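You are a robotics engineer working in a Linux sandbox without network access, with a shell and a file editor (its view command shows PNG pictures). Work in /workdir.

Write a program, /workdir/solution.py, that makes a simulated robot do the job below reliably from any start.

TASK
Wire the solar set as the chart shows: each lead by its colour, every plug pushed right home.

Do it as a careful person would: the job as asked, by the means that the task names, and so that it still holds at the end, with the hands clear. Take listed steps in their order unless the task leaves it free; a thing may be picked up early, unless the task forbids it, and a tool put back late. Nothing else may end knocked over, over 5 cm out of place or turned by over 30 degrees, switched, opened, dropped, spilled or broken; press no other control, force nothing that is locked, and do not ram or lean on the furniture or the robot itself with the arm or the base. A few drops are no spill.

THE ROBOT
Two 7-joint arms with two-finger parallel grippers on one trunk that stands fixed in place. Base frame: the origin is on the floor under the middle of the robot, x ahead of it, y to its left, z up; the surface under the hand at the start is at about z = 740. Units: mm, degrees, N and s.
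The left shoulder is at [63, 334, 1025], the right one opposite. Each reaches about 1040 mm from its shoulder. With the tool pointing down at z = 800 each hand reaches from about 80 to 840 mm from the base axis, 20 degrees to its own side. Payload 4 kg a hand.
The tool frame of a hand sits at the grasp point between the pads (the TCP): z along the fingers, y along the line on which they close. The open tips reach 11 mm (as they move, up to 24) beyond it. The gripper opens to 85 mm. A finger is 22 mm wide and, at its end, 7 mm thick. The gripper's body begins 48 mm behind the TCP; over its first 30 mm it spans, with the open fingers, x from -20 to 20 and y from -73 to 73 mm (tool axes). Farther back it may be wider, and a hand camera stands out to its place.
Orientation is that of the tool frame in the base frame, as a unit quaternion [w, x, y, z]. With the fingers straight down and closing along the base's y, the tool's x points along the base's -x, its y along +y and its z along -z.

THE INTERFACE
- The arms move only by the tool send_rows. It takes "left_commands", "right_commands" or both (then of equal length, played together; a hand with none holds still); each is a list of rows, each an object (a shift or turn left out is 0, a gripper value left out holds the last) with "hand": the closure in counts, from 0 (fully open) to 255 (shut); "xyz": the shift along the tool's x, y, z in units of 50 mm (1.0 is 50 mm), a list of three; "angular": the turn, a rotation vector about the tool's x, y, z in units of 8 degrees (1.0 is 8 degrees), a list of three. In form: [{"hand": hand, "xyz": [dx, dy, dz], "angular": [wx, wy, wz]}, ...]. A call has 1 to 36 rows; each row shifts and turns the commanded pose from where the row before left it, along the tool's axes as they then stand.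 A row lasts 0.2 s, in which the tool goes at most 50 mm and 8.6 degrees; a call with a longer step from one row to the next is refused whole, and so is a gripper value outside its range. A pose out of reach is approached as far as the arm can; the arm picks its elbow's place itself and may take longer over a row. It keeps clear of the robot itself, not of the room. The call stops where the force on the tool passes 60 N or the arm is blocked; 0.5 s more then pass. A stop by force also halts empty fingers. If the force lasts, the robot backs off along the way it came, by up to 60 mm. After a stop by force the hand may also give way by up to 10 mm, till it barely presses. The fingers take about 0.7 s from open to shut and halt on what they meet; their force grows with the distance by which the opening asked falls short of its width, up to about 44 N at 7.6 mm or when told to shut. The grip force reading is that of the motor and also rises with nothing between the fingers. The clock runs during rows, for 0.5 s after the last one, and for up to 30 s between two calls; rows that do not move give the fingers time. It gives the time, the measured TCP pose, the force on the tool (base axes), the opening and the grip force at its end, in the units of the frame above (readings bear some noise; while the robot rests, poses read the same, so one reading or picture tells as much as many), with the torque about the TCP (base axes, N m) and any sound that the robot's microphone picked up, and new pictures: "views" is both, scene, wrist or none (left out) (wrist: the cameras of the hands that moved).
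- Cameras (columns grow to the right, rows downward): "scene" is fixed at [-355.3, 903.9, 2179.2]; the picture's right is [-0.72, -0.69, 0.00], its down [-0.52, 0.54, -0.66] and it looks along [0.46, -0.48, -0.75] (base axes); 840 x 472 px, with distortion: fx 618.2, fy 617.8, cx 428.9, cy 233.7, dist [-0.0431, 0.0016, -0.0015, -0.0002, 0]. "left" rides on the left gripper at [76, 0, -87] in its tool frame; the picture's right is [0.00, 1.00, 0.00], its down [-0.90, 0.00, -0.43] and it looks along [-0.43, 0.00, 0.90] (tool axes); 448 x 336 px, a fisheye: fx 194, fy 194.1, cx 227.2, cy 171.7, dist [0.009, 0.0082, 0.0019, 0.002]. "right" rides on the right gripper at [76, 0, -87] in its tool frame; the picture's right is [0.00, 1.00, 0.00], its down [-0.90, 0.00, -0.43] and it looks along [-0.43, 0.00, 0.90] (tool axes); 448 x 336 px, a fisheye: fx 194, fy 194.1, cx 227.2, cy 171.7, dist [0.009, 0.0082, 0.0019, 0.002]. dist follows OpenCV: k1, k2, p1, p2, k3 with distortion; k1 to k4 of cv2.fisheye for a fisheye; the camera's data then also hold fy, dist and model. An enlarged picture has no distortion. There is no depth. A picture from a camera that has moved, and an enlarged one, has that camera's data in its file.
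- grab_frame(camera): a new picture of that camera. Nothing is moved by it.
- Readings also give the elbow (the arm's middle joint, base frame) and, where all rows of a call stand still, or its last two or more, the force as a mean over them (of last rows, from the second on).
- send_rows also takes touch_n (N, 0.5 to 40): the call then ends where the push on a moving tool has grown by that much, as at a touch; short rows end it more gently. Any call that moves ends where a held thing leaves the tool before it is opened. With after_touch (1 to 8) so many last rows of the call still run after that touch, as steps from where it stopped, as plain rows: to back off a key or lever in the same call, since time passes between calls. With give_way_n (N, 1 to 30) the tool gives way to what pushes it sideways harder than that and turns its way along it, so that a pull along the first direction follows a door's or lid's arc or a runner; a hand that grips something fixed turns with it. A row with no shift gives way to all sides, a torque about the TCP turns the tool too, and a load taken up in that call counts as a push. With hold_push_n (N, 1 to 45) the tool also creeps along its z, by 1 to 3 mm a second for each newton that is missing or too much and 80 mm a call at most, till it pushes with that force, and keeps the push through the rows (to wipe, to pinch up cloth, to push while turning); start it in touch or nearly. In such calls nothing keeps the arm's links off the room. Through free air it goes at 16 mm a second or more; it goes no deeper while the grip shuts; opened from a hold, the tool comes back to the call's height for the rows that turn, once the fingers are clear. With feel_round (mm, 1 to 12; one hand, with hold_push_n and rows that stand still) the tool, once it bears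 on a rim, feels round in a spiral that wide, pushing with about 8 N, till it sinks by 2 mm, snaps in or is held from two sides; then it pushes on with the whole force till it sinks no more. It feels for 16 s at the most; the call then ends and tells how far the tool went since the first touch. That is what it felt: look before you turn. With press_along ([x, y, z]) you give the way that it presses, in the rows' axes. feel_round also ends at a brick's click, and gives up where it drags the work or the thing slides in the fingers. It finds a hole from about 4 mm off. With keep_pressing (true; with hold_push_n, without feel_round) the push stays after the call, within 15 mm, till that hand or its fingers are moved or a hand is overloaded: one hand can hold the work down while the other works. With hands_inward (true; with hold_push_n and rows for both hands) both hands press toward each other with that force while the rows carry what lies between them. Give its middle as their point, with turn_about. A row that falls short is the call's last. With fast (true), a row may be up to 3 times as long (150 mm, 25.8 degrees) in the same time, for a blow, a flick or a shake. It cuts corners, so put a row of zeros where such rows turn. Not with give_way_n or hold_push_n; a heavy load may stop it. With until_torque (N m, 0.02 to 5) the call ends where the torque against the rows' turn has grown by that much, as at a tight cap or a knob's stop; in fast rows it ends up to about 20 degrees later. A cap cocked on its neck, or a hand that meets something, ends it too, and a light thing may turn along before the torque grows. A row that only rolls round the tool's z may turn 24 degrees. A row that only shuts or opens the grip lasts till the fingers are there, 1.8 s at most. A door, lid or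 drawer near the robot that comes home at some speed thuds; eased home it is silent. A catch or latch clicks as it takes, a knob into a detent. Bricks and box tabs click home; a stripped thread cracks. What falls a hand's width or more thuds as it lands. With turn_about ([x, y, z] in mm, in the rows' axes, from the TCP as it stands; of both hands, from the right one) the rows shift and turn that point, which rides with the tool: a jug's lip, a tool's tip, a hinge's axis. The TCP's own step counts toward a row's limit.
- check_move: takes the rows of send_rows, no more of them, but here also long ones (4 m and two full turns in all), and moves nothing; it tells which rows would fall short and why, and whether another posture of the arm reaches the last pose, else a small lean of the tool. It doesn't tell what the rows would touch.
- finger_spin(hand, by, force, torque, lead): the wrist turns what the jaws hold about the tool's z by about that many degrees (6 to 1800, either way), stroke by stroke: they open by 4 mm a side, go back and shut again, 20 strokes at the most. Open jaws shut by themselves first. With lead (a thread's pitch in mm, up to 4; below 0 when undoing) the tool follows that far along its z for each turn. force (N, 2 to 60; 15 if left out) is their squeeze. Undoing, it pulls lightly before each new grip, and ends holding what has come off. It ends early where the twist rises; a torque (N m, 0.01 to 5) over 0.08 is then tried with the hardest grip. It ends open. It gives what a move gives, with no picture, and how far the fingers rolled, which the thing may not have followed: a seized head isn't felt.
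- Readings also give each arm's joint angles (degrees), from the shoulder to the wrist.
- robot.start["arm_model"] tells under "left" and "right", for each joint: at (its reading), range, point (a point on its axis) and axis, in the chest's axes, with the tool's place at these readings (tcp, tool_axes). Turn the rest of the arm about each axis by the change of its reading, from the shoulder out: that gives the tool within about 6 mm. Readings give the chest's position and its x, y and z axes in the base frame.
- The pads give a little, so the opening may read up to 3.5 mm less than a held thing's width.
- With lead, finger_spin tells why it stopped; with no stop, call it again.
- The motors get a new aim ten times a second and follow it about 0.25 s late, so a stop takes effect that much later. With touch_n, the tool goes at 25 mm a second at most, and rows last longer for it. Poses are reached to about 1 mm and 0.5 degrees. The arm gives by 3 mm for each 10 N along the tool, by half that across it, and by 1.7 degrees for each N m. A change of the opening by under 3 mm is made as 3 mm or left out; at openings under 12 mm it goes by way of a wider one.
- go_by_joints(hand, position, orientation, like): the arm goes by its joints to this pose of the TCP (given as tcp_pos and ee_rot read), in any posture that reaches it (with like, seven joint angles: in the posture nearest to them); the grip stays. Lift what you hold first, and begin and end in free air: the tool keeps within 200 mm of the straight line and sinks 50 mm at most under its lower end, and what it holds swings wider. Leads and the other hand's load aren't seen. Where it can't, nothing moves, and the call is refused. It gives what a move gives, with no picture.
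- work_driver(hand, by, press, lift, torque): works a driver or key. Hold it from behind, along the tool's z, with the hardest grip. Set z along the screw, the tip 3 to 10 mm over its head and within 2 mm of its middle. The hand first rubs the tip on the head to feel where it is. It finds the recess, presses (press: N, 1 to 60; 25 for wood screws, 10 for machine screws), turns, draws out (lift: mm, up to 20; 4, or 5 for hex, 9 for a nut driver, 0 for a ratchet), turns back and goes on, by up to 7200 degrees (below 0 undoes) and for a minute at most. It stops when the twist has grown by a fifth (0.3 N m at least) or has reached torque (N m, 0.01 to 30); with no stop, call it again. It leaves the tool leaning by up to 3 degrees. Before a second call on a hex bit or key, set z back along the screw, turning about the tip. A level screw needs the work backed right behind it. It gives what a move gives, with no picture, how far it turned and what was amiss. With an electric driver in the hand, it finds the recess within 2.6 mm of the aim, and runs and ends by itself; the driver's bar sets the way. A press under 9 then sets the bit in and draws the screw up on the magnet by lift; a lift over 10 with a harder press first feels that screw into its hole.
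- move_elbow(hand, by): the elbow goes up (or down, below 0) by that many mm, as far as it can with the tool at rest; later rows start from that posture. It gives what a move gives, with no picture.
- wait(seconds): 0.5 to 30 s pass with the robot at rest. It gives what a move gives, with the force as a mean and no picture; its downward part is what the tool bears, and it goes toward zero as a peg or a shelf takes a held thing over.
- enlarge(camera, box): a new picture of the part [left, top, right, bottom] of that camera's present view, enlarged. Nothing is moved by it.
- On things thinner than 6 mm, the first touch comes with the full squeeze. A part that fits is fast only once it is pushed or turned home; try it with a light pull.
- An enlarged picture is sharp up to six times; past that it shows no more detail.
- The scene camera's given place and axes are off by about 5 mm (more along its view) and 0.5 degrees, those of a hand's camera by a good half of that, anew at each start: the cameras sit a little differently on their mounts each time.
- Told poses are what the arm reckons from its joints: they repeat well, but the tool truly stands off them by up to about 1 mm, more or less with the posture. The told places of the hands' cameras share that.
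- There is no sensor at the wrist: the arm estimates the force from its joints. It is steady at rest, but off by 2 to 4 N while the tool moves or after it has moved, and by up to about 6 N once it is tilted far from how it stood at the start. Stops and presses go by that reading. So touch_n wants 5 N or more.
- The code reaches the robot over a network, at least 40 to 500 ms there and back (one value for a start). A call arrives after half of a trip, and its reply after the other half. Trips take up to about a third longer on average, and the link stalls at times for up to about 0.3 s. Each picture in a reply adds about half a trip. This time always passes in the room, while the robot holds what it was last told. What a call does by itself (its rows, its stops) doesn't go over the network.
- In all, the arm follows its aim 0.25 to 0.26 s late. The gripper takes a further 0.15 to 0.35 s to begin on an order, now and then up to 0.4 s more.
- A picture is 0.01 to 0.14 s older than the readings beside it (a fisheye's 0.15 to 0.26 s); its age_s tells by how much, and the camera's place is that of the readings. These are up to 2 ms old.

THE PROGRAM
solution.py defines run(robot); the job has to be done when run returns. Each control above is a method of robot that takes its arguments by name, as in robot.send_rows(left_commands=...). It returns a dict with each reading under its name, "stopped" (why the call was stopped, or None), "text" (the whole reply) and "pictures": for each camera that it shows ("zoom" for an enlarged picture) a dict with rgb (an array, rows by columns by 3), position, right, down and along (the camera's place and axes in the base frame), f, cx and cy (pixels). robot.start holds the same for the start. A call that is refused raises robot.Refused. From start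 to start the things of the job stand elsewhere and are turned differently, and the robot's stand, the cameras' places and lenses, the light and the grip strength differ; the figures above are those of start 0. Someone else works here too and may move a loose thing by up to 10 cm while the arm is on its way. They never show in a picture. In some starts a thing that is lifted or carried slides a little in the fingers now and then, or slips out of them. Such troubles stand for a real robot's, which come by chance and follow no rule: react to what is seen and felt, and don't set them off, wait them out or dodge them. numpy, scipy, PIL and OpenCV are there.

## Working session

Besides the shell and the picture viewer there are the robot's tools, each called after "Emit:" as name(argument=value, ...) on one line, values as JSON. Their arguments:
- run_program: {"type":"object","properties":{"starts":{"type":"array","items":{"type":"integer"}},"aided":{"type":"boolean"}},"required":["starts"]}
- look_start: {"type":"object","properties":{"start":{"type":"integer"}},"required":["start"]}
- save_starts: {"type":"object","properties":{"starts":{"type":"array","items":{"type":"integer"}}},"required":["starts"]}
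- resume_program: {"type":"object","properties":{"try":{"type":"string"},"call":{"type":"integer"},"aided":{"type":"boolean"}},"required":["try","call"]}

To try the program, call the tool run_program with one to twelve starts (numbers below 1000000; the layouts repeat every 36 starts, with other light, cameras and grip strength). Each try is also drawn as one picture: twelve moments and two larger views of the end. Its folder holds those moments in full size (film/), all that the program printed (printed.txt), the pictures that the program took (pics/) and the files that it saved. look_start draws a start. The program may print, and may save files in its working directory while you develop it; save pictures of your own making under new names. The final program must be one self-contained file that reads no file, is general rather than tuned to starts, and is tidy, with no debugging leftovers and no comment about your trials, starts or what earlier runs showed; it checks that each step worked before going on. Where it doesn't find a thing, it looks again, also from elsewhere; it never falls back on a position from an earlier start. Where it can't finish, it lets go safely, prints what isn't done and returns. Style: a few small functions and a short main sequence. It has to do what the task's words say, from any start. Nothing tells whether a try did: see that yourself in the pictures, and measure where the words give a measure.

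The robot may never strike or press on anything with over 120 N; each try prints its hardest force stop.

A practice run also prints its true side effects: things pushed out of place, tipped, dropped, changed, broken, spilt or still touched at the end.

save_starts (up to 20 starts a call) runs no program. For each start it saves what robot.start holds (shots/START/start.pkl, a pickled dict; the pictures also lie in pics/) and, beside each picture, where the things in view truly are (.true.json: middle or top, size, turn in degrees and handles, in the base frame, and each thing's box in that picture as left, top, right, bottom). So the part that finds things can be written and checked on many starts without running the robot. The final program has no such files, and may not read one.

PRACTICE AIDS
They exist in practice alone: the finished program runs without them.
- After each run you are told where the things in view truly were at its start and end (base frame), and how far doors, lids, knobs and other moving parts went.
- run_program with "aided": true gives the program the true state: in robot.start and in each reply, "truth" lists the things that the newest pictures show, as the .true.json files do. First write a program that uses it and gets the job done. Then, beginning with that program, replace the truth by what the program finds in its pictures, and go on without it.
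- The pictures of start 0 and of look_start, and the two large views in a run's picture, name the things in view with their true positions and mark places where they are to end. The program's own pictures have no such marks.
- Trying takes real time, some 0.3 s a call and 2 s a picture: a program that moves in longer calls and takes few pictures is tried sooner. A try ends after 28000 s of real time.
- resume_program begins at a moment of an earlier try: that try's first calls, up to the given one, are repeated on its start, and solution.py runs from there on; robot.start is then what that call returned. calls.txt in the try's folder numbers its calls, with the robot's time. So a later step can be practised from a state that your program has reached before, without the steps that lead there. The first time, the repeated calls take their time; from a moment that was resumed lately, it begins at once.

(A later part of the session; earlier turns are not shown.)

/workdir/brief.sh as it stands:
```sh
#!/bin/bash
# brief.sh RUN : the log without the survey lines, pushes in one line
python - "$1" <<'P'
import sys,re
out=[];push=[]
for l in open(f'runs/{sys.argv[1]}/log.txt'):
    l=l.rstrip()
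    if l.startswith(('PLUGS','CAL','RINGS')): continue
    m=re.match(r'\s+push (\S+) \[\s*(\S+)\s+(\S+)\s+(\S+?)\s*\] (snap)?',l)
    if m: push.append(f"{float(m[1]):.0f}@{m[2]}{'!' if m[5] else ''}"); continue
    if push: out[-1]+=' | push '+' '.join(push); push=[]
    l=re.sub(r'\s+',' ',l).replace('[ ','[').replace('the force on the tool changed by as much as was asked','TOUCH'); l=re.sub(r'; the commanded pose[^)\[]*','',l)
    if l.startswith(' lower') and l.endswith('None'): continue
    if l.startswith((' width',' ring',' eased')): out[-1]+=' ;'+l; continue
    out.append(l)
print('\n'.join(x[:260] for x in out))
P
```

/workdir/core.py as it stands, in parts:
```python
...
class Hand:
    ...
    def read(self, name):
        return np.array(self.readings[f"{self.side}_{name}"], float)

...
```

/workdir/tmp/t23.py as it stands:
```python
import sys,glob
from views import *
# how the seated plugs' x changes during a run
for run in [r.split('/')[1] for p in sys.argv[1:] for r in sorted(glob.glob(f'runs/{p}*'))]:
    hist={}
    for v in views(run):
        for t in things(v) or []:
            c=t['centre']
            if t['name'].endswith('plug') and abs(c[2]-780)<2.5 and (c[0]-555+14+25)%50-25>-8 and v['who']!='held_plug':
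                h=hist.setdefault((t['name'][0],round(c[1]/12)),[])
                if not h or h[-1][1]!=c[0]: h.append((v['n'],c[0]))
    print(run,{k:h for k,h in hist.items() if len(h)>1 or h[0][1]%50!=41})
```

Emit:
run_program(starts=[3,18,19,23,24,25,26,27,28,29,30,31], aided=true)

```text
start 3: the program ran to its end; ended at 1423 s after 739 calls; force stops 0; side effects: none; picture: runs/021_start3/film.png
truly, at the start (base frame, mm): yellow lead middle [493.0, -71.0, 743.0]; yellow plug middle [574.0, 5.0, 748.0], turned -89.0 degrees; yellow plug middle [577.0, -145.0, 748.0], turned -89.0 degrees; red lead middle [387.0, -343.0, 742.0]; red plug middle [447.0, -248.0, 748.0], turned -75.0 degrees; red plug middle [487.0, -393.0, 748.0], turned -75.0 degrees; white lead middle [536.0, 248.0, 744.0]; white plug middle [599.0, 280.0, 751.0], turned -90.0 degrees; white plug middle [615.0, 135.0, 748.0], turned -86.0 degrees; blue lead middle [478.0, 164.0, 743.0]; blue plug middle [588.0, 186.0, 748.0], turned -120.0 degrees; blue plug middle [512.0, 57.0, 748.0], turned -120.0 degrees
truly, at the end (base frame, mm): yellow lead middle [563.0, 178.0, 753.0]; yellow plug middle [641.0, 360.0, 780.0], turned -90.0 degrees; yellow plug middle [641.0, 24.0, 780.0], turned -90.0 degrees; red lead middle [558.0, 128.0, 752.0]; red plug middle [641.0, 195.0, 780.0], turned -90.0 degrees; red plug middle [641.0, 72.0, 779.0], turned -90.0 degrees; white lead middle [556.0, -88.0, 761.0]; white plug middle [641.0, -72.0, 780.0], turned -90.0 degrees; white plug middle [641.0, -185.0, 779.0], turned -90.0 degrees; blue lead middle [561.0, -183.0, 752.0]; blue plug middle [641.0, -24.0, 779.0], turned -90.0 degrees; blue plug middle [641.0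, -335.0, 780.0], turned -90.0 degrees

start 18: the program ran to its end; ended at 1244 s after 655 calls; force stops 0; side effects: none; picture: runs/021_start18/film.png
truly, at the start (base frame, mm): yellow lead middle [428.0, -78.0, 744.0]; yellow plug middle [490.0, 15.0, 748.0], turned -76.0 degrees; yellow plug middle [527.0, -131.0, 748.0], turned -76.0 degrees; red lead middle [486.0, -285.0, 743.0]; red plug middle [585.0, -232.0, 748.0], turned -104.0 degrees; red plug middle [549.0, -377.0, 748.0], turned -104.0 degrees; white lead middle [447.0, 254.0, 743.0]; white plug middle [492.0, 356.0, 748.0], turned -66.0 degrees; white plug middle [554.0, 220.0, 748.0], turned -66.0 degrees; blue lead middle [483.0, 25.0, 743.0]; blue plug middle [535.0, 125.0, 748.0], turned -69.0 degrees; blue plug middle [588.0, -15.0, 748.0], turned -69.0 degrees
truly, at the end (base frame, mm): yellow lead middle [562.0, 139.0, 752.0]; yellow plug middle [641.0, 310.0, 780.0], turned -90.0 degrees; yellow plug middle [641.0, -26.0, 780.0], turned -90.0 degrees; red lead middle [558.0, 79.0, 752.0]; red plug middle [641.0, 145.0, 779.0], turned -90.0 degrees; red plug middle [641.0, 22.0, 780.0], turned -90.0 degrees; white lead middle [563.0, -174.0, 752.0]; white plug middle [641.0, -122.0, 780.0], turned -90.0 degrees; white plug middle [641.0, -235.0, 780.0], turned -90.0 degrees; blue lead middle [562.0, -225.0, 753.0]; blue plug middle [641.0, -74.0, 780.0], turned -90.0 degrees; blue plug middle [641.0, -385.0, 780.0], turned -90.0 degrees

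start 19: the program ran to its end; ended at 1503 s after 734 calls; force stops 0; side effects: none; picture: runs/021_start19/film.png
truly, at the start (base frame, mm): yellow lead middle [503.0, -92.0, 743.0]; yellow plug middle [609.0, -55.0, 748.0], turned -112.0 degrees; yellow plug middle [551.0, -194.0, 748.0], turned -112.0 degrees; red lead middle [474.0, -305.0, 743.0]; red plug middle [586.0, -293.0, 748.0], turned -126.0 degrees; red plug middle [497.0, -414.0, 748.0], turned -126.0 degrees; white lead middle [567.0, 261.0, 744.0]; white plug middle [665.0, 292.0, 748.0], turned -108.0 degrees; white plug middle [619.0, 149.0, 748.0], turned -108.0 degrees; blue lead middle [523.0, 169.0, 743.0]; blue plug middle [619.0, 227.0, 748.0], turned -100.0 degrees; blue plug middle [591.0, 80.0, 748.0], turned -100.0 degrees
truly, at the end (base frame, mm): yellow lead middle [607.0, 173.0, 751.0]; yellow plug middle [691.0, 360.0, 780.0], turned -90.0 degrees; yellow plug middle [691.0, 24.0, 780.0], turned -90.0 degrees; red lead middle [610.0, 129.0, 753.0]; red plug middle [691.0, 195.0, 780.0], turned -90.0 degrees; red plug middle [690.0, 72.0, 779.0], turned -90.0 degrees; white lead middle [610.0, -112.0, 754.0]; white plug middle [691.0, -72.0, 780.0], turned -90.0 degrees; white plug middle [691.0, -185.0, 780.0], turned -90.0 degrees; blue lead middle [607.0, -177.0, 752.0]; blue plug middle [691.0, -24.0, 780.0], turned -90.0 degrees; blue plug middle [691.0, -335.0, 780.0], turned -90.0 degrees

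start 23: the program ran to its end; ended at 1092 s after 619 calls; force stops 0; side effects: none; picture: runs/021_start23/film.png
truly, at the start (base frame, mm): yellow lead middle [391.0, -170.0, 743.0]; yellow plug middle [482.0, -106.0, 748.0], turned -97.0 degrees; yellow plug middle [464.0, -255.0, 748.0], turned -97.0 degrees; red lead middle [418.0, -345.0, 743.0]; red plug middle [529.0, -332.0, 748.0], turned -125.0 degrees; red plug middle [442.0, -454.0, 748.0], turned -125.0 degrees; white lead middle [441.0, 349.0, 743.0]; white plug middle [543.0, 394.0, 748.0], turned -108.0 degrees; white plug middle [497.0, 252.0, 748.0], turned -108.0 degrees; blue lead middle [414.0, 68.0, 743.0]; blue plug middle [524.0, 93.0, 748.0], turned -119.0 degrees; blue plug middle [452.0, -38.0, 748.0], turned -119.0 degrees
truly, at the end (base frame, mm): yellow lead middle [511.0, 144.0, 753.0]; yellow plug middle [591.0, 310.0, 780.0], turned -90.0 degrees; yellow plug middle [591.0, -26.0, 780.0], turned -90.0 degrees; red lead middle [510.0, 78.0, 752.0]; red plug middle [591.0, 145.0, 780.0], turned -90.0 degrees; red plug middle [591.0, 22.0, 780.0], turned -90.0 degrees; white lead middle [504.0, -154.0, 758.0]; white plug middle [591.0, -122.0, 779.0], turned -90.0 degrees; white plug middle [591.0, -235.0, 780.0], turned -90.0 degrees; blue lead middle [508.0, -229.0, 751.0]; blue plug middle [591.0, -74.0, 780.0], turned -90.0 degrees; blue plug middle [591.0, -385.0, 780.0], turned -90.0 degrees

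start 24: the program ran to its end; ended at 866 s after 514 calls; force stops 0; side effects: none; picture: runs/021_start24/film.png
truly, at the start (base frame, mm): yellow lead middle [567.0, -221.0, 743.0]; yellow plug middle [648.0, -143.0, 748.0], turned -88.0 degrees; yellow plug middle [653.0, -293.0, 748.0], turned -88.0 degrees; red lead middle [464.0, -464.0, 743.0]; red plug middle [493.0, -355.0, 748.0], turned -57.0 degrees; red plug middle [575.0, -481.0, 748.0], turned -57.0 degrees; white lead middle [423.0, 235.0, 742.0]; white plug middle [515.0, 301.0, 748.0], turned -97.0 degrees; white plug middle [497.0, 152.0, 748.0], turned -97.0 degrees; blue lead middle [477.0, 15.0, 743.0]; blue plug middle [574.0, 72.0, 748.0], turned -102.0 degrees; blue plug middle [544.0, -75.0, 748.0], turned -102.0 degrees
truly, at the end (base frame, mm): yellow lead middle [612.0, 89.0, 753.0]; yellow plug middle [691.0, 260.0, 780.0], turned -90.0 degrees; yellow plug middle [691.0, -76.0, 780.0], turned -90.0 degrees; red lead middle [608.0, 28.0, 753.0]; red plug middle [691.0, 95.0, 780.0], turned -91.0 degrees; red plug middle [691.0, -28.0, 780.0], turned -90.0 degrees; white lead middle [597.0, -210.0, 763.0]; white plug middle [691.0, -172.0, 780.0], turned -90.0 degrees; white plug middle [691.0, -285.0, 780.0], turned -90.0 degrees; blue lead middle [617.0, -289.0, 752.0]; blue plug middle [691.0, -124.0, 780.0], turned -90.0 degrees; blue plug middle [691.0, -435.0, 780.0], turned -90.0 degrees

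start 25: the program ran to its end; ended at 1243 s after 625 calls; force stops 0; side effects: none; picture: runs/021_start25/film.png
truly, at the start (base frame, mm): yellow lead middle [336.0, -207.0, 743.0]; yellow plug middle [428.0, -143.0, 748.0], turned -98.0 degrees; yellow plug middle [408.0, -292.0, 748.0], turned -98.0 degrees; red lead middle [350.0, -432.0, 743.0]; red plug middle [441.0, -366.0, 748.0], turned -96.0 degrees; red plug middle [425.0, -515.0, 748.0], turned -96.0 degrees; white lead middle [426.0, 213.0, 743.0]; white plug middle [483.0, 309.0, 748.0], turned -72.0 degrees; white plug middle [528.0, 166.0, 748.0], turned -72.0 degrees; blue lead middle [339.0, -38.0, 743.0]; blue plug middle [382.0, 66.0, 748.0], turned -64.0 degrees; blue plug middle [447.0, -69.0, 748.0], turned -64.0 degrees; wiring chart middle [803.0, -43.0, 873.0], turned -95.0 degrees
truly, at the end (base frame, mm): yellow lead middle [460.0, 93.0, 753.0]; yellow plug middle [541.0, 260.0, 780.0], turned -90.0 degrees; yellow plug middle [541.0, -76.0, 780.0], turned -90.0 degrees; red lead middle [460.0, 25.0, 752.0]; red plug middle [541.0, 95.0, 780.0], turned -90.0 degrees; red plug middle [541.0, -28.0, 780.0], turned -90.0 degrees; white lead middle [452.0, -206.0, 760.0]; white plug middle [541.0, -172.0, 780.0], turned -90.0 degrees; white plug middle [541.0, -285.0, 780.0], turned -90.0 degrees; blue lead middle [459.0, -280.0, 752.0]; blue plug middle [541.0, -124.0, 780.0], turned -90.0 degrees; blue plug middle [541.0, -435.0, 780.0], turned -90.0 degrees

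start 26: the program ran to its end; ended at 1260 s after 666 calls; force stops 0; side effects: none; picture: runs/021_start26/film.png
truly, at the start (base frame, mm): yellow lead middle [535.0, -188.0, 743.0]; yellow plug middle [638.0, -144.0, 748.0], turned -109.0 degrees; yellow plug middle [590.0, -286.0, 748.0], turned -109.0 degrees; red lead middle [557.0, -517.0, 743.0]; red plug middle [605.0, -415.0, 748.0], turned -67.0 degrees; red plug middle [663.0, -554.0, 748.0], turned -67.0 degrees; white lead middle [525.0, 218.0, 743.0]; white plug middle [553.0, 327.0, 748.0], turned -57.0 degrees; white plug middle [635.0, 201.0, 748.0], turned -57.0 degrees; blue lead middle [533.0, -3.0, 743.0]; blue plug middle [597.0, 90.0, 748.0], turned -77.0 degrees; blue plug middle [632.0, -56.0, 748.0], turned -76.0 degrees
truly, at the end (base frame, mm): yellow lead middle [610.0, 92.0, 753.0]; yellow plug middle [691.0, 260.0, 779.0], turned -90.0 degrees; yellow plug middle [691.0, -76.0, 780.0], turned -90.0 degrees; red lead middle [608.0, 28.0, 752.0]; red plug middle [691.0, 95.0, 780.0], turned -90.0 degrees; red plug middle [691.0, -28.0, 780.0], turned -90.0 degrees; white lead middle [613.0, -225.0, 752.0]; white plug middle [691.0, -172.0, 779.0], turned -90.0 degrees; white plug middle [691.0, -285.0, 780.0], turned -90.0 degrees; blue lead middle [610.0, -276.0, 753.0]; blue plug middle [691.0, -124.0, 780.0], turned -90.0 degrees; blue plug middle [690.0, -435.0, 779.0], turned -90.0 degrees

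start 27: the program ran to its end; ended at 1291 s after 662 calls; force stops 0; side effects: none; picture: runs/021_start27/film.png
truly, at the start (base frame, mm): yellow lead middle [385.0, -129.0, 744.0]; yellow plug middle [480.0, -70.0, 748.0], turned -99.0 degrees; yellow plug middle [452.0, -218.0, 748.0], turned -102.0 degrees; red lead middle [419.0, -474.0, 743.0]; red plug middle [474.0, -377.0, 748.0], turned -71.0 degrees; red plug middle [522.0, -519.0, 748.0], turned -71.0 degrees; white lead middle [389.0, 183.0, 743.0]; white plug middle [478.0, 251.0, 748.0], turned -95.0 degrees; white plug middle [465.0, 101.0, 748.0], turned -95.0 degrees; blue lead middle [330.0, -46.0, 743.0]; blue plug middle [413.0, 30.0, 748.0], turned -89.0 degrees; blue plug middle [415.0, -120.0, 748.0], turned -89.0 degrees; wiring chart middle [801.0, -1.0, 873.0], turned -87.0 degrees
truly, at the end (base frame, mm): yellow lead middle [465.0, 134.0, 752.0]; yellow plug middle [541.0, 310.0, 780.0], turned -90.0 degrees; yellow plug middle [541.0, -26.0, 780.0], turned -90.0 degrees; red lead middle [458.0, 78.0, 752.0]; red plug middle [541.0, 145.0, 780.0], turned -90.0 degrees; red plug middle [541.0, 22.0, 780.0], turned -90.0 degrees; white lead middle [452.0, -154.0, 759.0]; white plug middle [541.0, -122.0, 780.0], turned -90.0 degrees; white plug middle [541.0, -235.0, 780.0], turned -90.0 degrees; blue lead middle [462.0, -229.0, 751.0]; blue plug middle [541.0, -74.0, 780.0], turned -90.0 degrees; blue plug middle [541.0, -385.0, 780.0], turned -90.0 degrees

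start 28: the program ran to its end; ended at 1194 s after 692 calls; force stops 0; side effects: none; picture: runs/021_start28/film.png
truly, at the start (base frame, mm): yellow lead middle [530.0, -135.0, 743.0]; yellow plug middle [619.0, -74.0, 748.0], turned -89.0 degrees; yellow plug middle [599.0, -214.0, 748.0], turned -101.0 degrees; red lead middle [560.0, -335.0, 743.0]; red plug middle [657.0, -277.0, 748.0], turned -101.0 degrees; red plug middle [628.0, -425.0, 748.0], turned -101.0 degrees; white lead middle [513.0, 282.0, 743.0]; white plug middle [615.0, 328.0, 748.0], turned -108.0 degrees; white plug middle [570.0, 185.0, 748.0], turned -108.0 degrees; blue lead middle [546.0, 35.0, 743.0]; blue plug middle [607.0, 129.0, 748.0], turned -74.0 degrees; blue plug middle [646.0, -14.0, 748.0], turned -77.0 degrees
truly, at the end (base frame, mm): yellow lead middle [608.0, 141.0, 751.0]; yellow plug middle [691.0, 310.0, 780.0], turned -90.0 degrees; yellow plug middle [691.0, -26.0, 780.0], turned -90.0 degrees; red lead middle [599.0, 65.0, 759.0]; red plug middle [691.0, 145.0, 780.0], turned -90.0 degrees; red plug middle [691.0, 22.0, 780.0], turned -90.0 degrees; white lead middle [617.0, -176.0, 754.0]; white plug middle [691.0, -122.0, 780.0], turned -90.0 degrees; white plug middle [691.0, -235.0, 780.0], turned -90.0 degrees; blue lead middle [609.0, -224.0, 751.0]; blue plug middle [691.0, -74.0, 780.0], turned -90.0 degrees; blue plug middle [691.0, -385.0, 780.0], turned -90.0 degrees

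start 29: the program ran to its end; ended at 1018 s after 578 calls; force stops 0; side effects: none; picture: runs/021_start29/film.png
truly, at the start (base frame, mm): yellow lead middle [520.0, -40.0, 743.0]; yellow plug middle [604.0, 35.0, 748.0], turned -90.0 degrees; yellow plug middle [603.0, -115.0, 748.0], turned -90.0 degrees; red lead middle [448.0, -287.0, 742.0]; red plug middle [475.0, -179.0, 748.0], turned -56.0 degrees; red plug middle [559.0, -303.0, 748.0], turned -56.0 degrees; white lead middle [512.0, 386.0, 743.0]; white plug middle [583.0, 473.0, 748.0], turned -81.0 degrees; white plug middle [606.0, 324.0, 748.0], turned -81.0 degrees; blue lead middle [530.0, 189.0, 743.0]; blue plug middle [597.0, 279.0, 748.0], turned -78.0 degrees; blue plug middle [627.0, 132.0, 748.0], turned -78.0 degrees
truly, at the end (base frame, mm): yellow lead middle [611.0, 239.0, 753.0]; yellow plug middle [691.0, 410.0, 780.0], turned -90.0 degrees; yellow plug middle [691.0, 74.0, 780.0], turned -90.0 degrees; red lead middle [608.0, 178.0, 753.0]; red plug middle [691.0, 245.0, 780.0], turned -89.0 degrees; red plug middle [691.0, 122.0, 780.0], turned -90.0 degrees; white lead middle [609.0, -70.0, 752.0]; white plug middle [691.0, -22.0, 780.0], turned -90.0 degrees; white plug middle [691.0, -135.0, 780.0], turned -90.0 degrees; blue lead middle [614.0, -131.0, 753.0]; blue plug middle [691.0, 26.0, 780.0], turned -90.0 degrees; blue plug middle [691.0, -285.0, 780.0], turned -90.0 degrees

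start 30: the program ran to its end; ended at 1151 s after 714 calls; force stops 0; side effects: none; picture: runs/021_start30/film.png
truly, at the start (base frame, mm): yellow lead middle [487.0, -76.0, 743.0]; yellow plug middle [531.0, 28.0, 748.0], turned -65.0 degrees; yellow plug middle [594.0, -108.0, 748.0], turned -65.0 degrees; red lead middle [546.0, -387.0, 743.0]; red plug middle [587.0, -282.0, 748.0], turned -64.0 degrees; red plug middle [654.0, -417.0, 748.0], turned -64.0 degrees; white lead middle [399.0, 370.0, 743.0]; white plug middle [462.0, 462.0, 748.0], turned -76.0 degrees; white plug middle [497.0, 317.0, 748.0], turned -76.0 degrees; blue lead middle [453.0, 206.0, 743.0]; blue plug middle [547.0, 267.0, 748.0], turned -99.0 degrees; blue plug middle [523.0, 119.0, 748.0], turned -99.0 degrees
truly, at the end (base frame, mm): yellow lead middle [554.0, 239.0, 751.0]; yellow plug middle [641.0, 410.0, 780.0], turned -90.0 degrees; yellow plug middle [641.0, 74.0, 780.0], turned -90.0 degrees; red lead middle [560.0, 183.0, 753.0]; red plug middle [641.0, 245.0, 780.0], turned -90.0 degrees; red plug middle [641.0, 122.0, 780.0], turned -90.0 degrees; white lead middle [552.0, -53.0, 759.0]; white plug middle [641.0, -22.0, 780.0], turned -90.0 degrees; white plug middle [641.0, -135.0, 780.0], turned -90.0 degrees; blue lead middle [561.0, -125.0, 751.0]; blue plug middle [641.0, 26.0, 780.0], turned -90.0 degrees; blue plug middle [641.0, -285.0, 780.0], turned -90.0 degrees

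start 31: the program ran to its end; ended at 1235 s after 615 calls; force stops 0; side effects: none; picture: runs/021_start31/film.png
truly, at the start (base frame, mm): yellow lead middle [485.0, -26.0, 743.0]; yellow plug middle [582.0, 30.0, 748.0], turned -102.0 degrees; yellow plug middle [552.0, -117.0, 748.0], turned -102.0 degrees; red lead middle [468.0, -255.0, 743.0]; red plug middle [563.0, -196.0, 748.0], turned -100.0 degrees; red plug middle [536.0, -344.0, 748.0], turned -100.0 degrees; white lead middle [576.0, 351.0, 743.0]; white plug middle [620.0, 454.0, 748.0], turned -65.0 degrees; white plug middle [683.0, 318.0, 748.0], turned -65.0 degrees; blue lead middle [509.0, 206.0, 743.0]; blue plug middle [616.0, 243.0, 748.0], turned -112.0 degrees; blue plug middle [557.0, 105.0, 748.0], turned -113.0 degrees
truly, at the end (base frame, mm): yellow lead middle [610.0, 243.0, 753.0]; yellow plug middle [691.0, 410.0, 780.0], turned -90.0 degrees; yellow plug middle [691.0, 74.0, 780.0], turned -90.0 degrees; red lead middle [609.0, 178.0, 752.0]; red plug middle [691.0, 245.0, 780.0], turned -90.0 degrees; red plug middle [691.0, 122.0, 780.0], turned -90.0 degrees; white lead middle [610.0, -74.0, 753.0]; white plug middle [691.0, -22.0, 780.0], turned -90.0 degrees; white plug middle [691.0, -135.0, 780.0], turned -90.0 degrees; blue lead middle [610.0, -130.0, 753.0]; blue plug middle [691.0, 26.0, 780.0], turned -90.0 degrees; blue plug middle [691.0, -285.0, 780.0], turned -90.0 degrees
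```

```bash
cd /workdir && grep -h "TROUBLE\|STOP\|LOST\|CRASH" runs/021*/log.txt | cut -c1-150 | sort | uniq -c; for s in 19 26; do ./brief.sh 021_start$s | sed 's/| true[^;]*//' | grep "^PRESS\|push" | sed 's/^ held.*ring/ ring/' | cut -c1-220; done; python tmp/t23.py 021; grep -h END runs/021*/log.txt | cut -c1-25 | tr '\n' ' '
```

```text
      2    TROUBLE the left hand finds no hold on the blue lead
      1    TROUBLE the red plug stands askew
      1    TROUBLE the right hand finds no hold on the white lead
 push 1.1 [3.6 0.4 -0.1]
 push 2.2 [6.9 1.1 -0.4]
 push 4.7 [8.9 1. -0.3]
 push 7.3 [12. 1. -0.1] | push 12@13.9!
 push 19.8 [14.1 1.2 -0.1] ; eased [3. -1.3 0.7] [13.9 1.3 -0.4]
 push -0.3 [3.7 -0.4 0. ]
 push 3.4 [6.8 -0.3 -0.6]
 push 7.8 [9.3 -0.4 -0.5]
 push 12.8 [10.1 -0.4 -0.1] | push 12@14.6!
 push 19.4 [14.9 -0.4 -0.2] ; eased [1.8 -0.1 5. ] [14.7 -0.3 -0.5]
 push 1.3 [3.8 0. 0.1]
 push 0.2 [7.3 0.5 0.2]
 push 2.9 [9.8 0.5 0.1]
 push 10.3 [11.6 0.6 0.1] | push 9@15.5!
 push 16.4 [15.6 0.6 0. ] ; eased [1.1 1.2 -0.3] [15.5 0.5 -0.2]
 push -0.8 [3.7 -0.5 0.1]
 push 2.8 [6.2 0.2 0. ]
 push 5.6 [8.3 0.4 -0.4]
 push 12.2 [9.1 0.5 -0.3]
 push 14.5 [12.5 0.3 0. ] | push 17@14.2!
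 push 24.8 [14.5 0.5 -0.3] ; eased [1.4 2.2 2. ] [14.3 0.4 -0.7]
 push 0.4 [3.9 -0.1 0.6]
 push 3.4 [6.1 -0.1 0.2]
 push 9.0 [8.3 0. 0.2]
 push 13.1 [9.5 -0.1 0.3] | push 13@13.8!
 push 18.5 [14.3 0. 0.4] ; eased [3.6 0.7 -2. ] [14.2 0. 0.1]
 push 1.0 [3.5 -0.2 -0.4]
 push 3.0 [6.9 0.6 -0.8]
 push 8.3 [8.3 0.5 -0.5]
 push 12.9 [9.6 0.4 -0.4]
 push 18.6 [10.9 0.3 -0.1] | push 17@15.4!
 push 24.2 [15.5 0.5 -0.4] ; eased [3.6 -0.7 4.1] [15.2 0.6 -0.8]
 push -1.0 [3.8 0.5 0.5]
 push 4.1 [7. 0.7 0.1]
 push 7.5 [8.6 0.4 0.4]
 push 13.4 [10.1 0.7 0.5] | push 14@13.9!
 push 19.5 [14.9 0.5 0.3] ; eased [3.8 0.5 -0.5] [14.7 0.5 0.1]
 push 1.9 [3.9 0.2 0.2]
 push 4.8 [7. 0. 0.]
 push 9.2 [9. 0.1 0.3]
 push 13.7 [10.5 0.1 0.4]
 push 17.6 [11.9 0.2 0.4] | push 21@15.6!
 push 27.8 [15.7 0.4 0.2] ; eased [8.1 2. 0.1] [15.4 0.3 -0.3]
PRESS right BATTERY CONTROLLER 1245.9 call 606 ; width 15.6
 push 8.0 [0.1 0.1 0.2]
 push 15.4 [0.3 -0.2 0.4]
 push 22.4 [0.5 -0.1 0.4]
 push 29.7 [1.3 0.2 -0.6]
 push 35.3 [1.8 0. -0.8] ; eased [3.9 1.4 -0.1] [0.8 -0.4 -1.8]
PRESS left PANEL CONTROLLER 1278.9 call 621 ; width 15.6
 push 6.4 [0.1 -0.1 0.1]
 push 14.6 [0.3 -0.4 0.6]
 push 21.0 [0.4 -0.4 0.6]
 push 27.4 [0.6 -0.5 0.6] ; eased [3.2 -0.5 -0.7] [0.1 -0.1 -0.4]
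PRESS right PUMP CONTROLLER 1309.7 call 635 ; width 15.6
 push 6.1 [0.1 0. 0.1]
 push 14.8 [0.2 -0.2 0.1]
 push 22.9 [0.5 -0.1 -0.1]
 push 28.0 [0.7 -0.1 -0.1] ; eased [2.9 1.8 -0.3] [0.3 -0.4 -0.7]
PRESS left LAMP CONTROLLER 1339.7 call 649 ; width 15.6
 push 6.3 [0.2 -0.1 0.2]
 push 14.2 [0.4 -0.3 0.4]
 push 20.3 [0.5 -0.3 0.4]
 push 27.3 [0.9 -0.3 -0.3] ; eased [3.5 -0.1 0.6] [0.5 0. -0.8]
PRESS left BATTERY BATTERY 1372.7 call 664 ; width 15.6
 push 9.6 [0.2 -0.1 0.2]
 push 16.5 [0.7 -0.1 0.6]
 push 24.5 [0.9 -0.1 0.6]
 push 31.3 [1.2 -0.1 0.6] ; eased [4.8 0.1 -0.5] [0.3 -0.1 -0.1]
PRESS right PUMP PUMP 1401.4 call 678 ; width 15.6
 push 10.7 [0.3 0.1 0. ]
 push 17.3 [0.4 0.1 0.1]
 push 24.0 [0.8 0.3 -0.2]
 push 31.4 [1.1 0.4 -0.2] ; eased [2.3 -0.6 0.8] [0.3 0.2 -0.9]
PRESS left PANEL PANEL 1427.4 call 692 ; width 15.6
 push 7.2 [0.1 -0.1 0.2]
 push 15.4 [0.2 -0.2 0.3]
 push 22.2 [0.7 -0.4 -0.3]
 push 29.2 [1. -0.4 -0.3] ; eased [1.3 1.4 0.7] [0.3 -0.2 -0.9]
PRESS right LAMP LAMP 1453.1 call 706 ; width 15.6
 push 5.8 [0.2 0. 0.2]
 push 15.4 [0.4 -0.1 0.2]
 push 24.7 [0.7 0.1 0.1]
 push 30.2 [0.7 -0.1 0.1] ; eased [0.8 -0.9 -1.6] [0.3 -0.3 -0.5]
 push -1.2 [4. -0.9 -0.2]
 push 2.5 [7.5 0.1 -0.8]
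 push 6.6 [9. -0.1 -0.8]
 push 12.6 [10.3 0. -0.6]
 push 17.7 [11.5 -0.1 -0.6] | push 16@15.7!
 push 23.8 [16.3 -0.1 -0.6] ; eased [4.9 -0.8 -0.3] [16. -0.1 -1.1]
 push -1.3 [4.4 -0.5 -0.8]
 push 1.1 [7.4 0.2 -0.4]
 push 6.0 [9.7 0.4 -0.3]
 push 7.8 [11.9 0.2 -0.2] | push 11@15.2!
 push 19.6 [15.3 0.5 -0.2] ; eased [2.2 -1. -2.1] [15.2 0.4 -0.5]
 push 1.3 [3.9 0.3 0.4]
 push 2.4 [8. 0.1 0.4]
 push 7.6 [9.6 0.2 0.4]
 push 13.7 [11.4 0.3 0.4]
 push 19.0 [12.5 0.1 0.6] | push 17@16.9!
 push 24.2 [17.1 0.1 0.4] ; eased [3.1 -0.4 2.8] [16.9 0.1 -0.1]
 push -0.1 [4.2 -0.2 0.1]
 push 1.6 [7.2 0.4 -0.1]
 push 6.0 [9.7 0.2 -0.1]
 push 11.2 [11.3 0.5 -0.1] | push 10@15.9!
 push 19.1 [16. 0.6 0. ] ; eased [2.9 0.7 2.7] [15.9 0.5 -0.1]
 push -0.7 [4.2 -0.1 0. ]
 push 1.9 [7.4 0.6 -0.1]
 push 4.7 [9.6 0.7 0.1]
 push 10.0 [11.6 0.5 0.2] | push 10@15.3!
 push 17.5 [15.4 0.6 0.2] ; eased [2.1 0.8 0.4] [15.2 0.4 -0.1]
 push 0.2 [4.2 -0.2 0.1]
 push 1.5 [7.3 -0.2 -0.2]
 push 6.4 [9.1 0.1 -0.3]
 push 11.9 [10.8 0. 0. ]
 push 16.7 [12. 0.2 0.1] | push 19@15.8!
 push 26.0 [16.1 0. -0.6] ; eased [2.9 -1.5 1.6] [16. -0.1 -1. ]
 push 0.4 [3.8 -0.4 0.3]
 push 1.9 [6.5 -0.1 0.3]
 push 6.3 [8.5 0.1 0.4]
 push 10.9 [9.6 0.1 0.3]
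 push 16.4 [10.4 0.1 0.7] | push 16@15.2!
 push 23.3 [15.7 0.3 0.6] ; eased [1.4 0.6 -0.4] [15.4 0. 0.1]
 push 0.9 [3.6 1. 0.1]
 push 2.4 [7.1 0.3 0.3]
 push 6.2 [9.6 0.5 0.4]
 push 9.2 [12. 0.3 0.3] | push 11@15.2!
 push 19.3 [15.2 0.2 0.4] ; eased [2.8 1.1 0.9] [15.1 0.1 0.2]
PRESS right BATTERY CONTROLLER 1004.8 call 530 ; width 15.7
 push 9.3 [0.1 0.2 0.1]
 push 17.4 [0.2 0.3 0.2]
 push 22.4 [0.5 0.3 0.1]
 push 29.2 [0.9 0.4 -0.3] ; eased [4.5 1.1 0.1] [0.3 0. -0.9]
PRESS right PANEL CONTROLLER 1033.9 call 544 ; width 15.7
 push 8.4 [0.1 0.2 0.1]
 push 17.5 [0.2 0.3 0.2]
 push 24.6 [0.7 0.5 0.1]
 push 29.8 [1. 0.5 0.2] ; eased [4.8 -0.1 0.2] [0.3 0.3 -0.2]
PRESS right PUMP CONTROLLER 1063.3 call 558 ; width 15.7
 push 8.2 [0.2 0.1 0.2]
 push 17.1 [0.2 -0.4 0.3]
 push 24.0 [0.5 -0.3 0.1]
 push 30.2 [1. -0.1 0.3] ; eased [3.8 2.1 -2.7] [0.4 -0.2 -0.5]
PRESS right LAMP CONTROLLER 1092.8 call 573 ; width 15.7
 push 5.8 [0.1 0. 0.2]
 push 14.4 [0.1 0.2 0.5]
 push 23.6 [0.3 0.2 0.4]
 push 28.4 [0.9 0.1 0.2]
 push 28.1 [5.7 0.1 -0.9]
 push 31.6 [7.8 0.2 -1.4]
 push 38.3 [8.7 0.3 -1.6]
 push 40.7 [8.9 0.3 -1.5] ; eased [2.3 -0.1 2. ] [8. 0. -2.4]
PRESS right BATTERY BATTERY 1128.5 call 592 ; width 15.7
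 push 7.7 [0.2 0.1 0.3]
 push 15.8 [0.2 0.1 0.6]
 push 21.4 [0.3 0.2 0.6]
 push 27.8 [0.7 0.2 0.6] ; eased [0.6 0.7 -0.7] [0.1 -0.1 0.1]
PRESS right PUMP PUMP 1158.3 call 606 ; width 15.7
 push 9.0 [0.2 0.1 0.3]
 push 15.9 [0.2 0.1 0.3]
 push 24.2 [0.6 0.1 0.2]
 push 30.8 [1.6 0.1 0. ]
 push 29.4 [6.3 0.2 -1.1]
 push 33.8 [8. 0.1 -1.4]
 push 39.6 [9.4 0.1 -1.6]
 push 47.7 [9.6 0.1 -1.6] ; eased [3. -1. 0.5] [8.8 0. -2.2]
PRESS left PANEL PANEL 1188.9 call 624 ; width 15.7
 push 8.2 [0.2 0. 0.2]
 push 16.6 [0.6 -0.1 0.4]
 push 24.8 [0.8 -0.1 0.2]
 push 30.4 [1.1 0.1 0.3] ; eased [2.3 -0.3 -0.8] [0.6 0. -0.6]
PRESS right LAMP LAMP 1212.2 call 638 ; width 15.7
 push 7.0 [0.1 0.1 0.2]
 push 16.0 [0.6 0.1 0.6]
 push 24.1 [0.9 0.3 0.5]
 push 31.5 [1.2 0.2 0.2] ; eased [0.7 -2.4 -0.3] [0.4 0.2 -0.8]
021_start18 {('w', -10): [(374, 640.0), (644, 641.0)]}
021_start19 {('r', 6): [(723, 690.0)]}
021_start23 {}
021_start24 {}
021_start25 {}
021_start26 {('b', -36): [(186, 691.0), (655, 690.0)]}
021_start27 {}
021_start28 {('y', 26): [(70, 690.0), (681, 691.0)], ('y', -2): [(111, 690.0), (681, 691.0)], ('b', -32): [(187, 690.0), (681, 691.0)]}
021_start29 {('b', 2): [(261, 690.0), (567, 691.0)]}
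021_start3 {}
021_start30 {}
021_start31 {}
END 1244.0 655 2603 {'sen END 1502.8 734 3114 {'sen END 1092.4 619 2346 {'sen END 866.2 514 1773 {'send END 1243.0 625 2496 {'sen END 1259.9 666 2571 {'sen END 1290.7 662 2739 {'sen END 1193.4 692 2691 {'sen END 1018.0 578 2250 {'sen END 1422.4 739 2830 {'sen END 1150.7 714 2465 {'sen END 1234.3 615 2531 {'sen 
```

```bash
cd /workdir && for f in $(grep -l TROUBLE runs/021*/log.txt); do r=$(echo $f | cut -d/ -f2); echo == $r; ./brief.sh $r | grep -v "^ push\|^PRESS" | sed 's/| push.*//' | grep -B7 -A9 TROUBLE | cut -c1-170; done; python - <<'E'
import glob,re,numpy as np
for f in sorted(glob.glob('runs/02[01]*/log.txt')+glob.glob('runs/019*/log.txt')):
    out=[]
    for j in open(f).read().split('PRESS')[0].split('JOB'):
        p=re.findall(r'push (\S+) \[.*?\] (snap)?',j)
        i=[k for k,x in enumerate(p) if x[1]]
        if i: out.append(max(float(x[0]) for x in p[:i[0]+1]))
    if out: print(f[5:16],round(min(out)),round(max(out)),end=' | ')
E
```

```text
== 021_start19
 close [575.2 -93.8 748. ] -8 0.62 level 0.0 | true [574. -94. 748.] yaw -9 tilt 90
 crowd 0.0 under [] 20 ; width 15.6
 held [0.9 -0.3 -0.3] dip -0.2 0.57 at [575.4 -94.2 747.4] | true [574. -94. 748.] yaw -8 tilt 90
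 held [1.2 0. -0.1] dip -0.5 0.58 at [659.1 -333.9 775.8] | true [658. -334. 776.] yaw 0 tilt 90 ; ring [705. -334.7 780.1] 0.68
JOB left blue [629. 176.2 748. ] PUMP CONTROLLER 398.5 call 197
 close [627.8 176.8 748. ] 55 0.63 level 0.0 | true [626. 177. 748.] yaw 56 tilt 91
 crowd 0.112 under [30, 35, 40, 45, 50, 55, 60, 65, 90, 95] 20
 TROUBLE the left hand finds no hold on the blue lead
JOB right blue [629. 176.3 748. ] PUMP CONTROLLER 459.1 call 236
 close [626.7 178.1 748. ] 56 0.63 level 0.0 | true [626. 177. 748.] yaw 56 tilt 91
 crowd 0.118 under [35, 40, 45, 50, 55, 60, 65, 90, 95] 20
 pull [559.8 -4.9 744. ] 125 180 way 220 to [635. -243.3 810. ] ; width 3.1
JOB right blue [603. -39.2 748. ] PUMP CONTROLLER 528.4 call 274
 close [602.6 -37.9 748. ] 99 0.58 level False | true [602. -39. 748.] yaw 99 tilt 90
 pull [609.5 -107.4 744. ] 90 180 way 70 to [609.4 -207.4 810. ] ; width 3.1
 set down [545. -77.9 748. ] 30
JOB right blue [553. -95.7 748. ] PUMP CONTROLLER 613.0 call 312
== 021_start26
 close [608.5 -167.1 748. ] 11 0.64 level 0.0 | true [609. -168. 748.] yaw 12 tilt 90
 crowd 0.0 under [] 20 ; width 15.7
 held [-0.2 0. -0.5] dip 0.4 0.58 at [609.2 -167.2 747.5] | true [609. -168. 748.] yaw 12 tilt 90
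 held [0. 0.1 -0.2] dip -0.2 0.61 at [655.6 -123.7 775.9] | true [655. -124. 776.] yaw 0 tilt 90 ; ring [704. -123.5 780.2] 0.75
JOB right white [638. 198.6 748. ] LAMP LAMP 438.7 call 238
 close [638.1 203.7 748. ] 48 0.52 level 0.0 | true [635. 201. 748.] yaw 33 tilt 90
 crowd 0.0 under [] 3
 TROUBLE the right hand finds no hold on the white lead
JOB left white [636. 198.5 748. ] LAMP LAMP 497.5 call 279
 close [635.9 200.1 748. ] 33 0.69 level False | true [635. 201. 748.] yaw 33 tilt 90
 pull [557.7 146.3 744. ] 33 0 way 95 to [453.1 77.8 810. ] ; width 2.9
 set down [564. -94.2 748. ] 30
JOB right white [560. -89.3 748. ] LAMP LAMP 570.9 call 313
 close [559.2 -89.2 748. ] 34 0.7 level 0.0 | true [560. -90. 748.] yaw 34 tilt 90
 crowd 0.0 under [] 20 ; width 15.7
 held [1.2 0.2 -1. ] dip -0.3 0.63 at [560.3 -89.4 747.9] | true [560. -91. 748.] yaw 33 tilt 90
 held [1.3 0.2 -1.1] dip 0.0 0.63 at [657.8 -282.7 775.7] | true [657. -284. 776.] yaw 0 tilt 90 ; ring [704. -284.4 780.4] 0.76
== 021_start3
 close [525.2 -98.9 748. ] -35 0.64 level 0.0 | true [525. -99. 748.] yaw -34 tilt 90
 crowd 0.0 under [] 20 ; width 15.6
 held [1.4 -0.1 -0.3] dip 0.2 0.6 at [526.4 -99.4 747. ] | true [526. -99. 748.] yaw -34 tilt 90
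 held [1.6 -0.1 -0.3] dip -0.0 0.63 at [606.7 -335.2 777. ] | true [605. -335. 778.] yaw -1 tilt 90 ; ring [654. -335.2 779.7] 0.7
JOB left blue [588. 180.1 748. ] PUMP CONTROLLER 377.2 call 198
 close [589.1 180.7 748. ] 53 0.58 level 0.0 | true [590. 181. 748.] yaw 53 tilt 90
 crowd 0.075 under [20, 25, 60] 20
 TROUBLE the left hand finds no hold on the blue lead
JOB right blue [590. 181.4 748. ] PUMP CONTROLLER 430.8 call 237
 close [589.8 181.7 748. ] 55 0.59 level 0.0 | true [590. 181. 748.] yaw 53 tilt 90
 crowd 0.072 under [20, 25, 30, 60] 20
 pull [519.3 -12.6 744. ] 115 180 way 235 to [584. -269.6 810. ] ; width 3.2
JOB right blue [548. -71.6 748. ] PUMP CONTROLLER 498.7 call 273
 close [548.2 -71.9 748. ] 80 0.61 level False | true [548. -73. 748.] yaw 82 tilt 90
 pull [548.2 -71.9 748. ] 80 180 way 0 to [543.2 -101.5 810. ] ; width 15.6
 set down [514. -61.9 748. ] 30
JOB right blue [514. -62.8 748. ] PUMP CONTROLLER 568.8 call 311
== 021_start30
 set down [464.5 -48.8 748. ] -30
JOB left red [466.5 -43.1 748. ] BATTERY CONTROLLER 766.8 call 465
 close [463.7 -44.2 748. ] -42 0.57 level 0.0 | true [464. -43. 748.] yaw -41 tilt 90
 crowd 0.0 under [] 20 ; width 15.6
 held [5.7 0.2 -0.2] dip -13.3 0.47 at [468. -47.2 748.1] | true [464. -44. 748.] yaw -42 tilt 90 ; width 15.6
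 held [-8.2 0.1 -0. ] dip 13.6 0.54 at [462.2 -41.8 748.9] | true [464. -44. 748.] yaw -43 tilt 90 ; width 15.6
 held [6.1 -0.1 0.4] dip -11.9 0.52 at [466. -45.6 749.6] | true [464. -44. 748.] yaw -42 tilt 90 ; width 15.6
 TROUBLE the red plug stands askew
JOB right red [462.5 -46.2 748. ] BATTERY CONTROLLER 836.6 call 523
 close [464.2 -44.1 748. ] -44 0.59 level 0.0 | true [464. -44. 748.] yaw -43 tilt 90
 pull [420.8 -2.7 744. ] -44 0 way 60 to [355.7 59.5 810. ] ; width 3.2
 set down [474.5 35.9 748. ] -30
JOB left red [474.5 37.5 748. ] BATTERY CONTROLLER 895.5 call 558
 close [474.1 34.2 748. ] -31 0.56 level 0.0 | true [474. 36. 749.] yaw -30 tilt 85
 crowd 0.0 under [] 20 ; width 15.6
 held [-0.9 0.2 1.7] dip 4.6 0.55 at [473.7 35.1 749.2] | true [474. 35. 749.] yaw -32 tilt 86
 held [-1. 0.3 1.7] dip 4.3 0.63 at [605.4 122.4 778.8] | true [606. 122. 778.] yaw -1 tilt 85 ; ring [654.5 122.4 780.1] 0.74
019_start1/ 12 14 | 019_start10 8 24 | 019_start11 8 22 | 019_start12 12 19 | 019_start13 7 19 | 019_start3/ 12 19 | 019_start4/ 8 21 | 019_start5/ 10 23 | 019_start6/ 9 22 | 019_start7/ 11 22 | 019_start8/ 12 20 | 019_start9/ 16 18 | 020_start1/ 10 17 | 020_start14 9 18 | 020_start15 11 21 | 020_start16 12 20 | 020_start17 10 19 | 020_start19 11 22 | 020_start20 8 18 | 020_start21 12 22 | 020_start22 10 19 | 020_start3/ 8 23 | 020_start9/ 10 21 | 021_start18 8 18 | 021_start19 10 21 | 021_start23 10 15 | 021_start24 9 21 | 021_start25 8 20 | 021_start26 10 19 | 021_start27 10 21 | 021_start28 7 20 | 021_start29 7 19 | 021_start3/ 9 18 | 021_start30 11 22 | 021_start31 12 21 | 
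```

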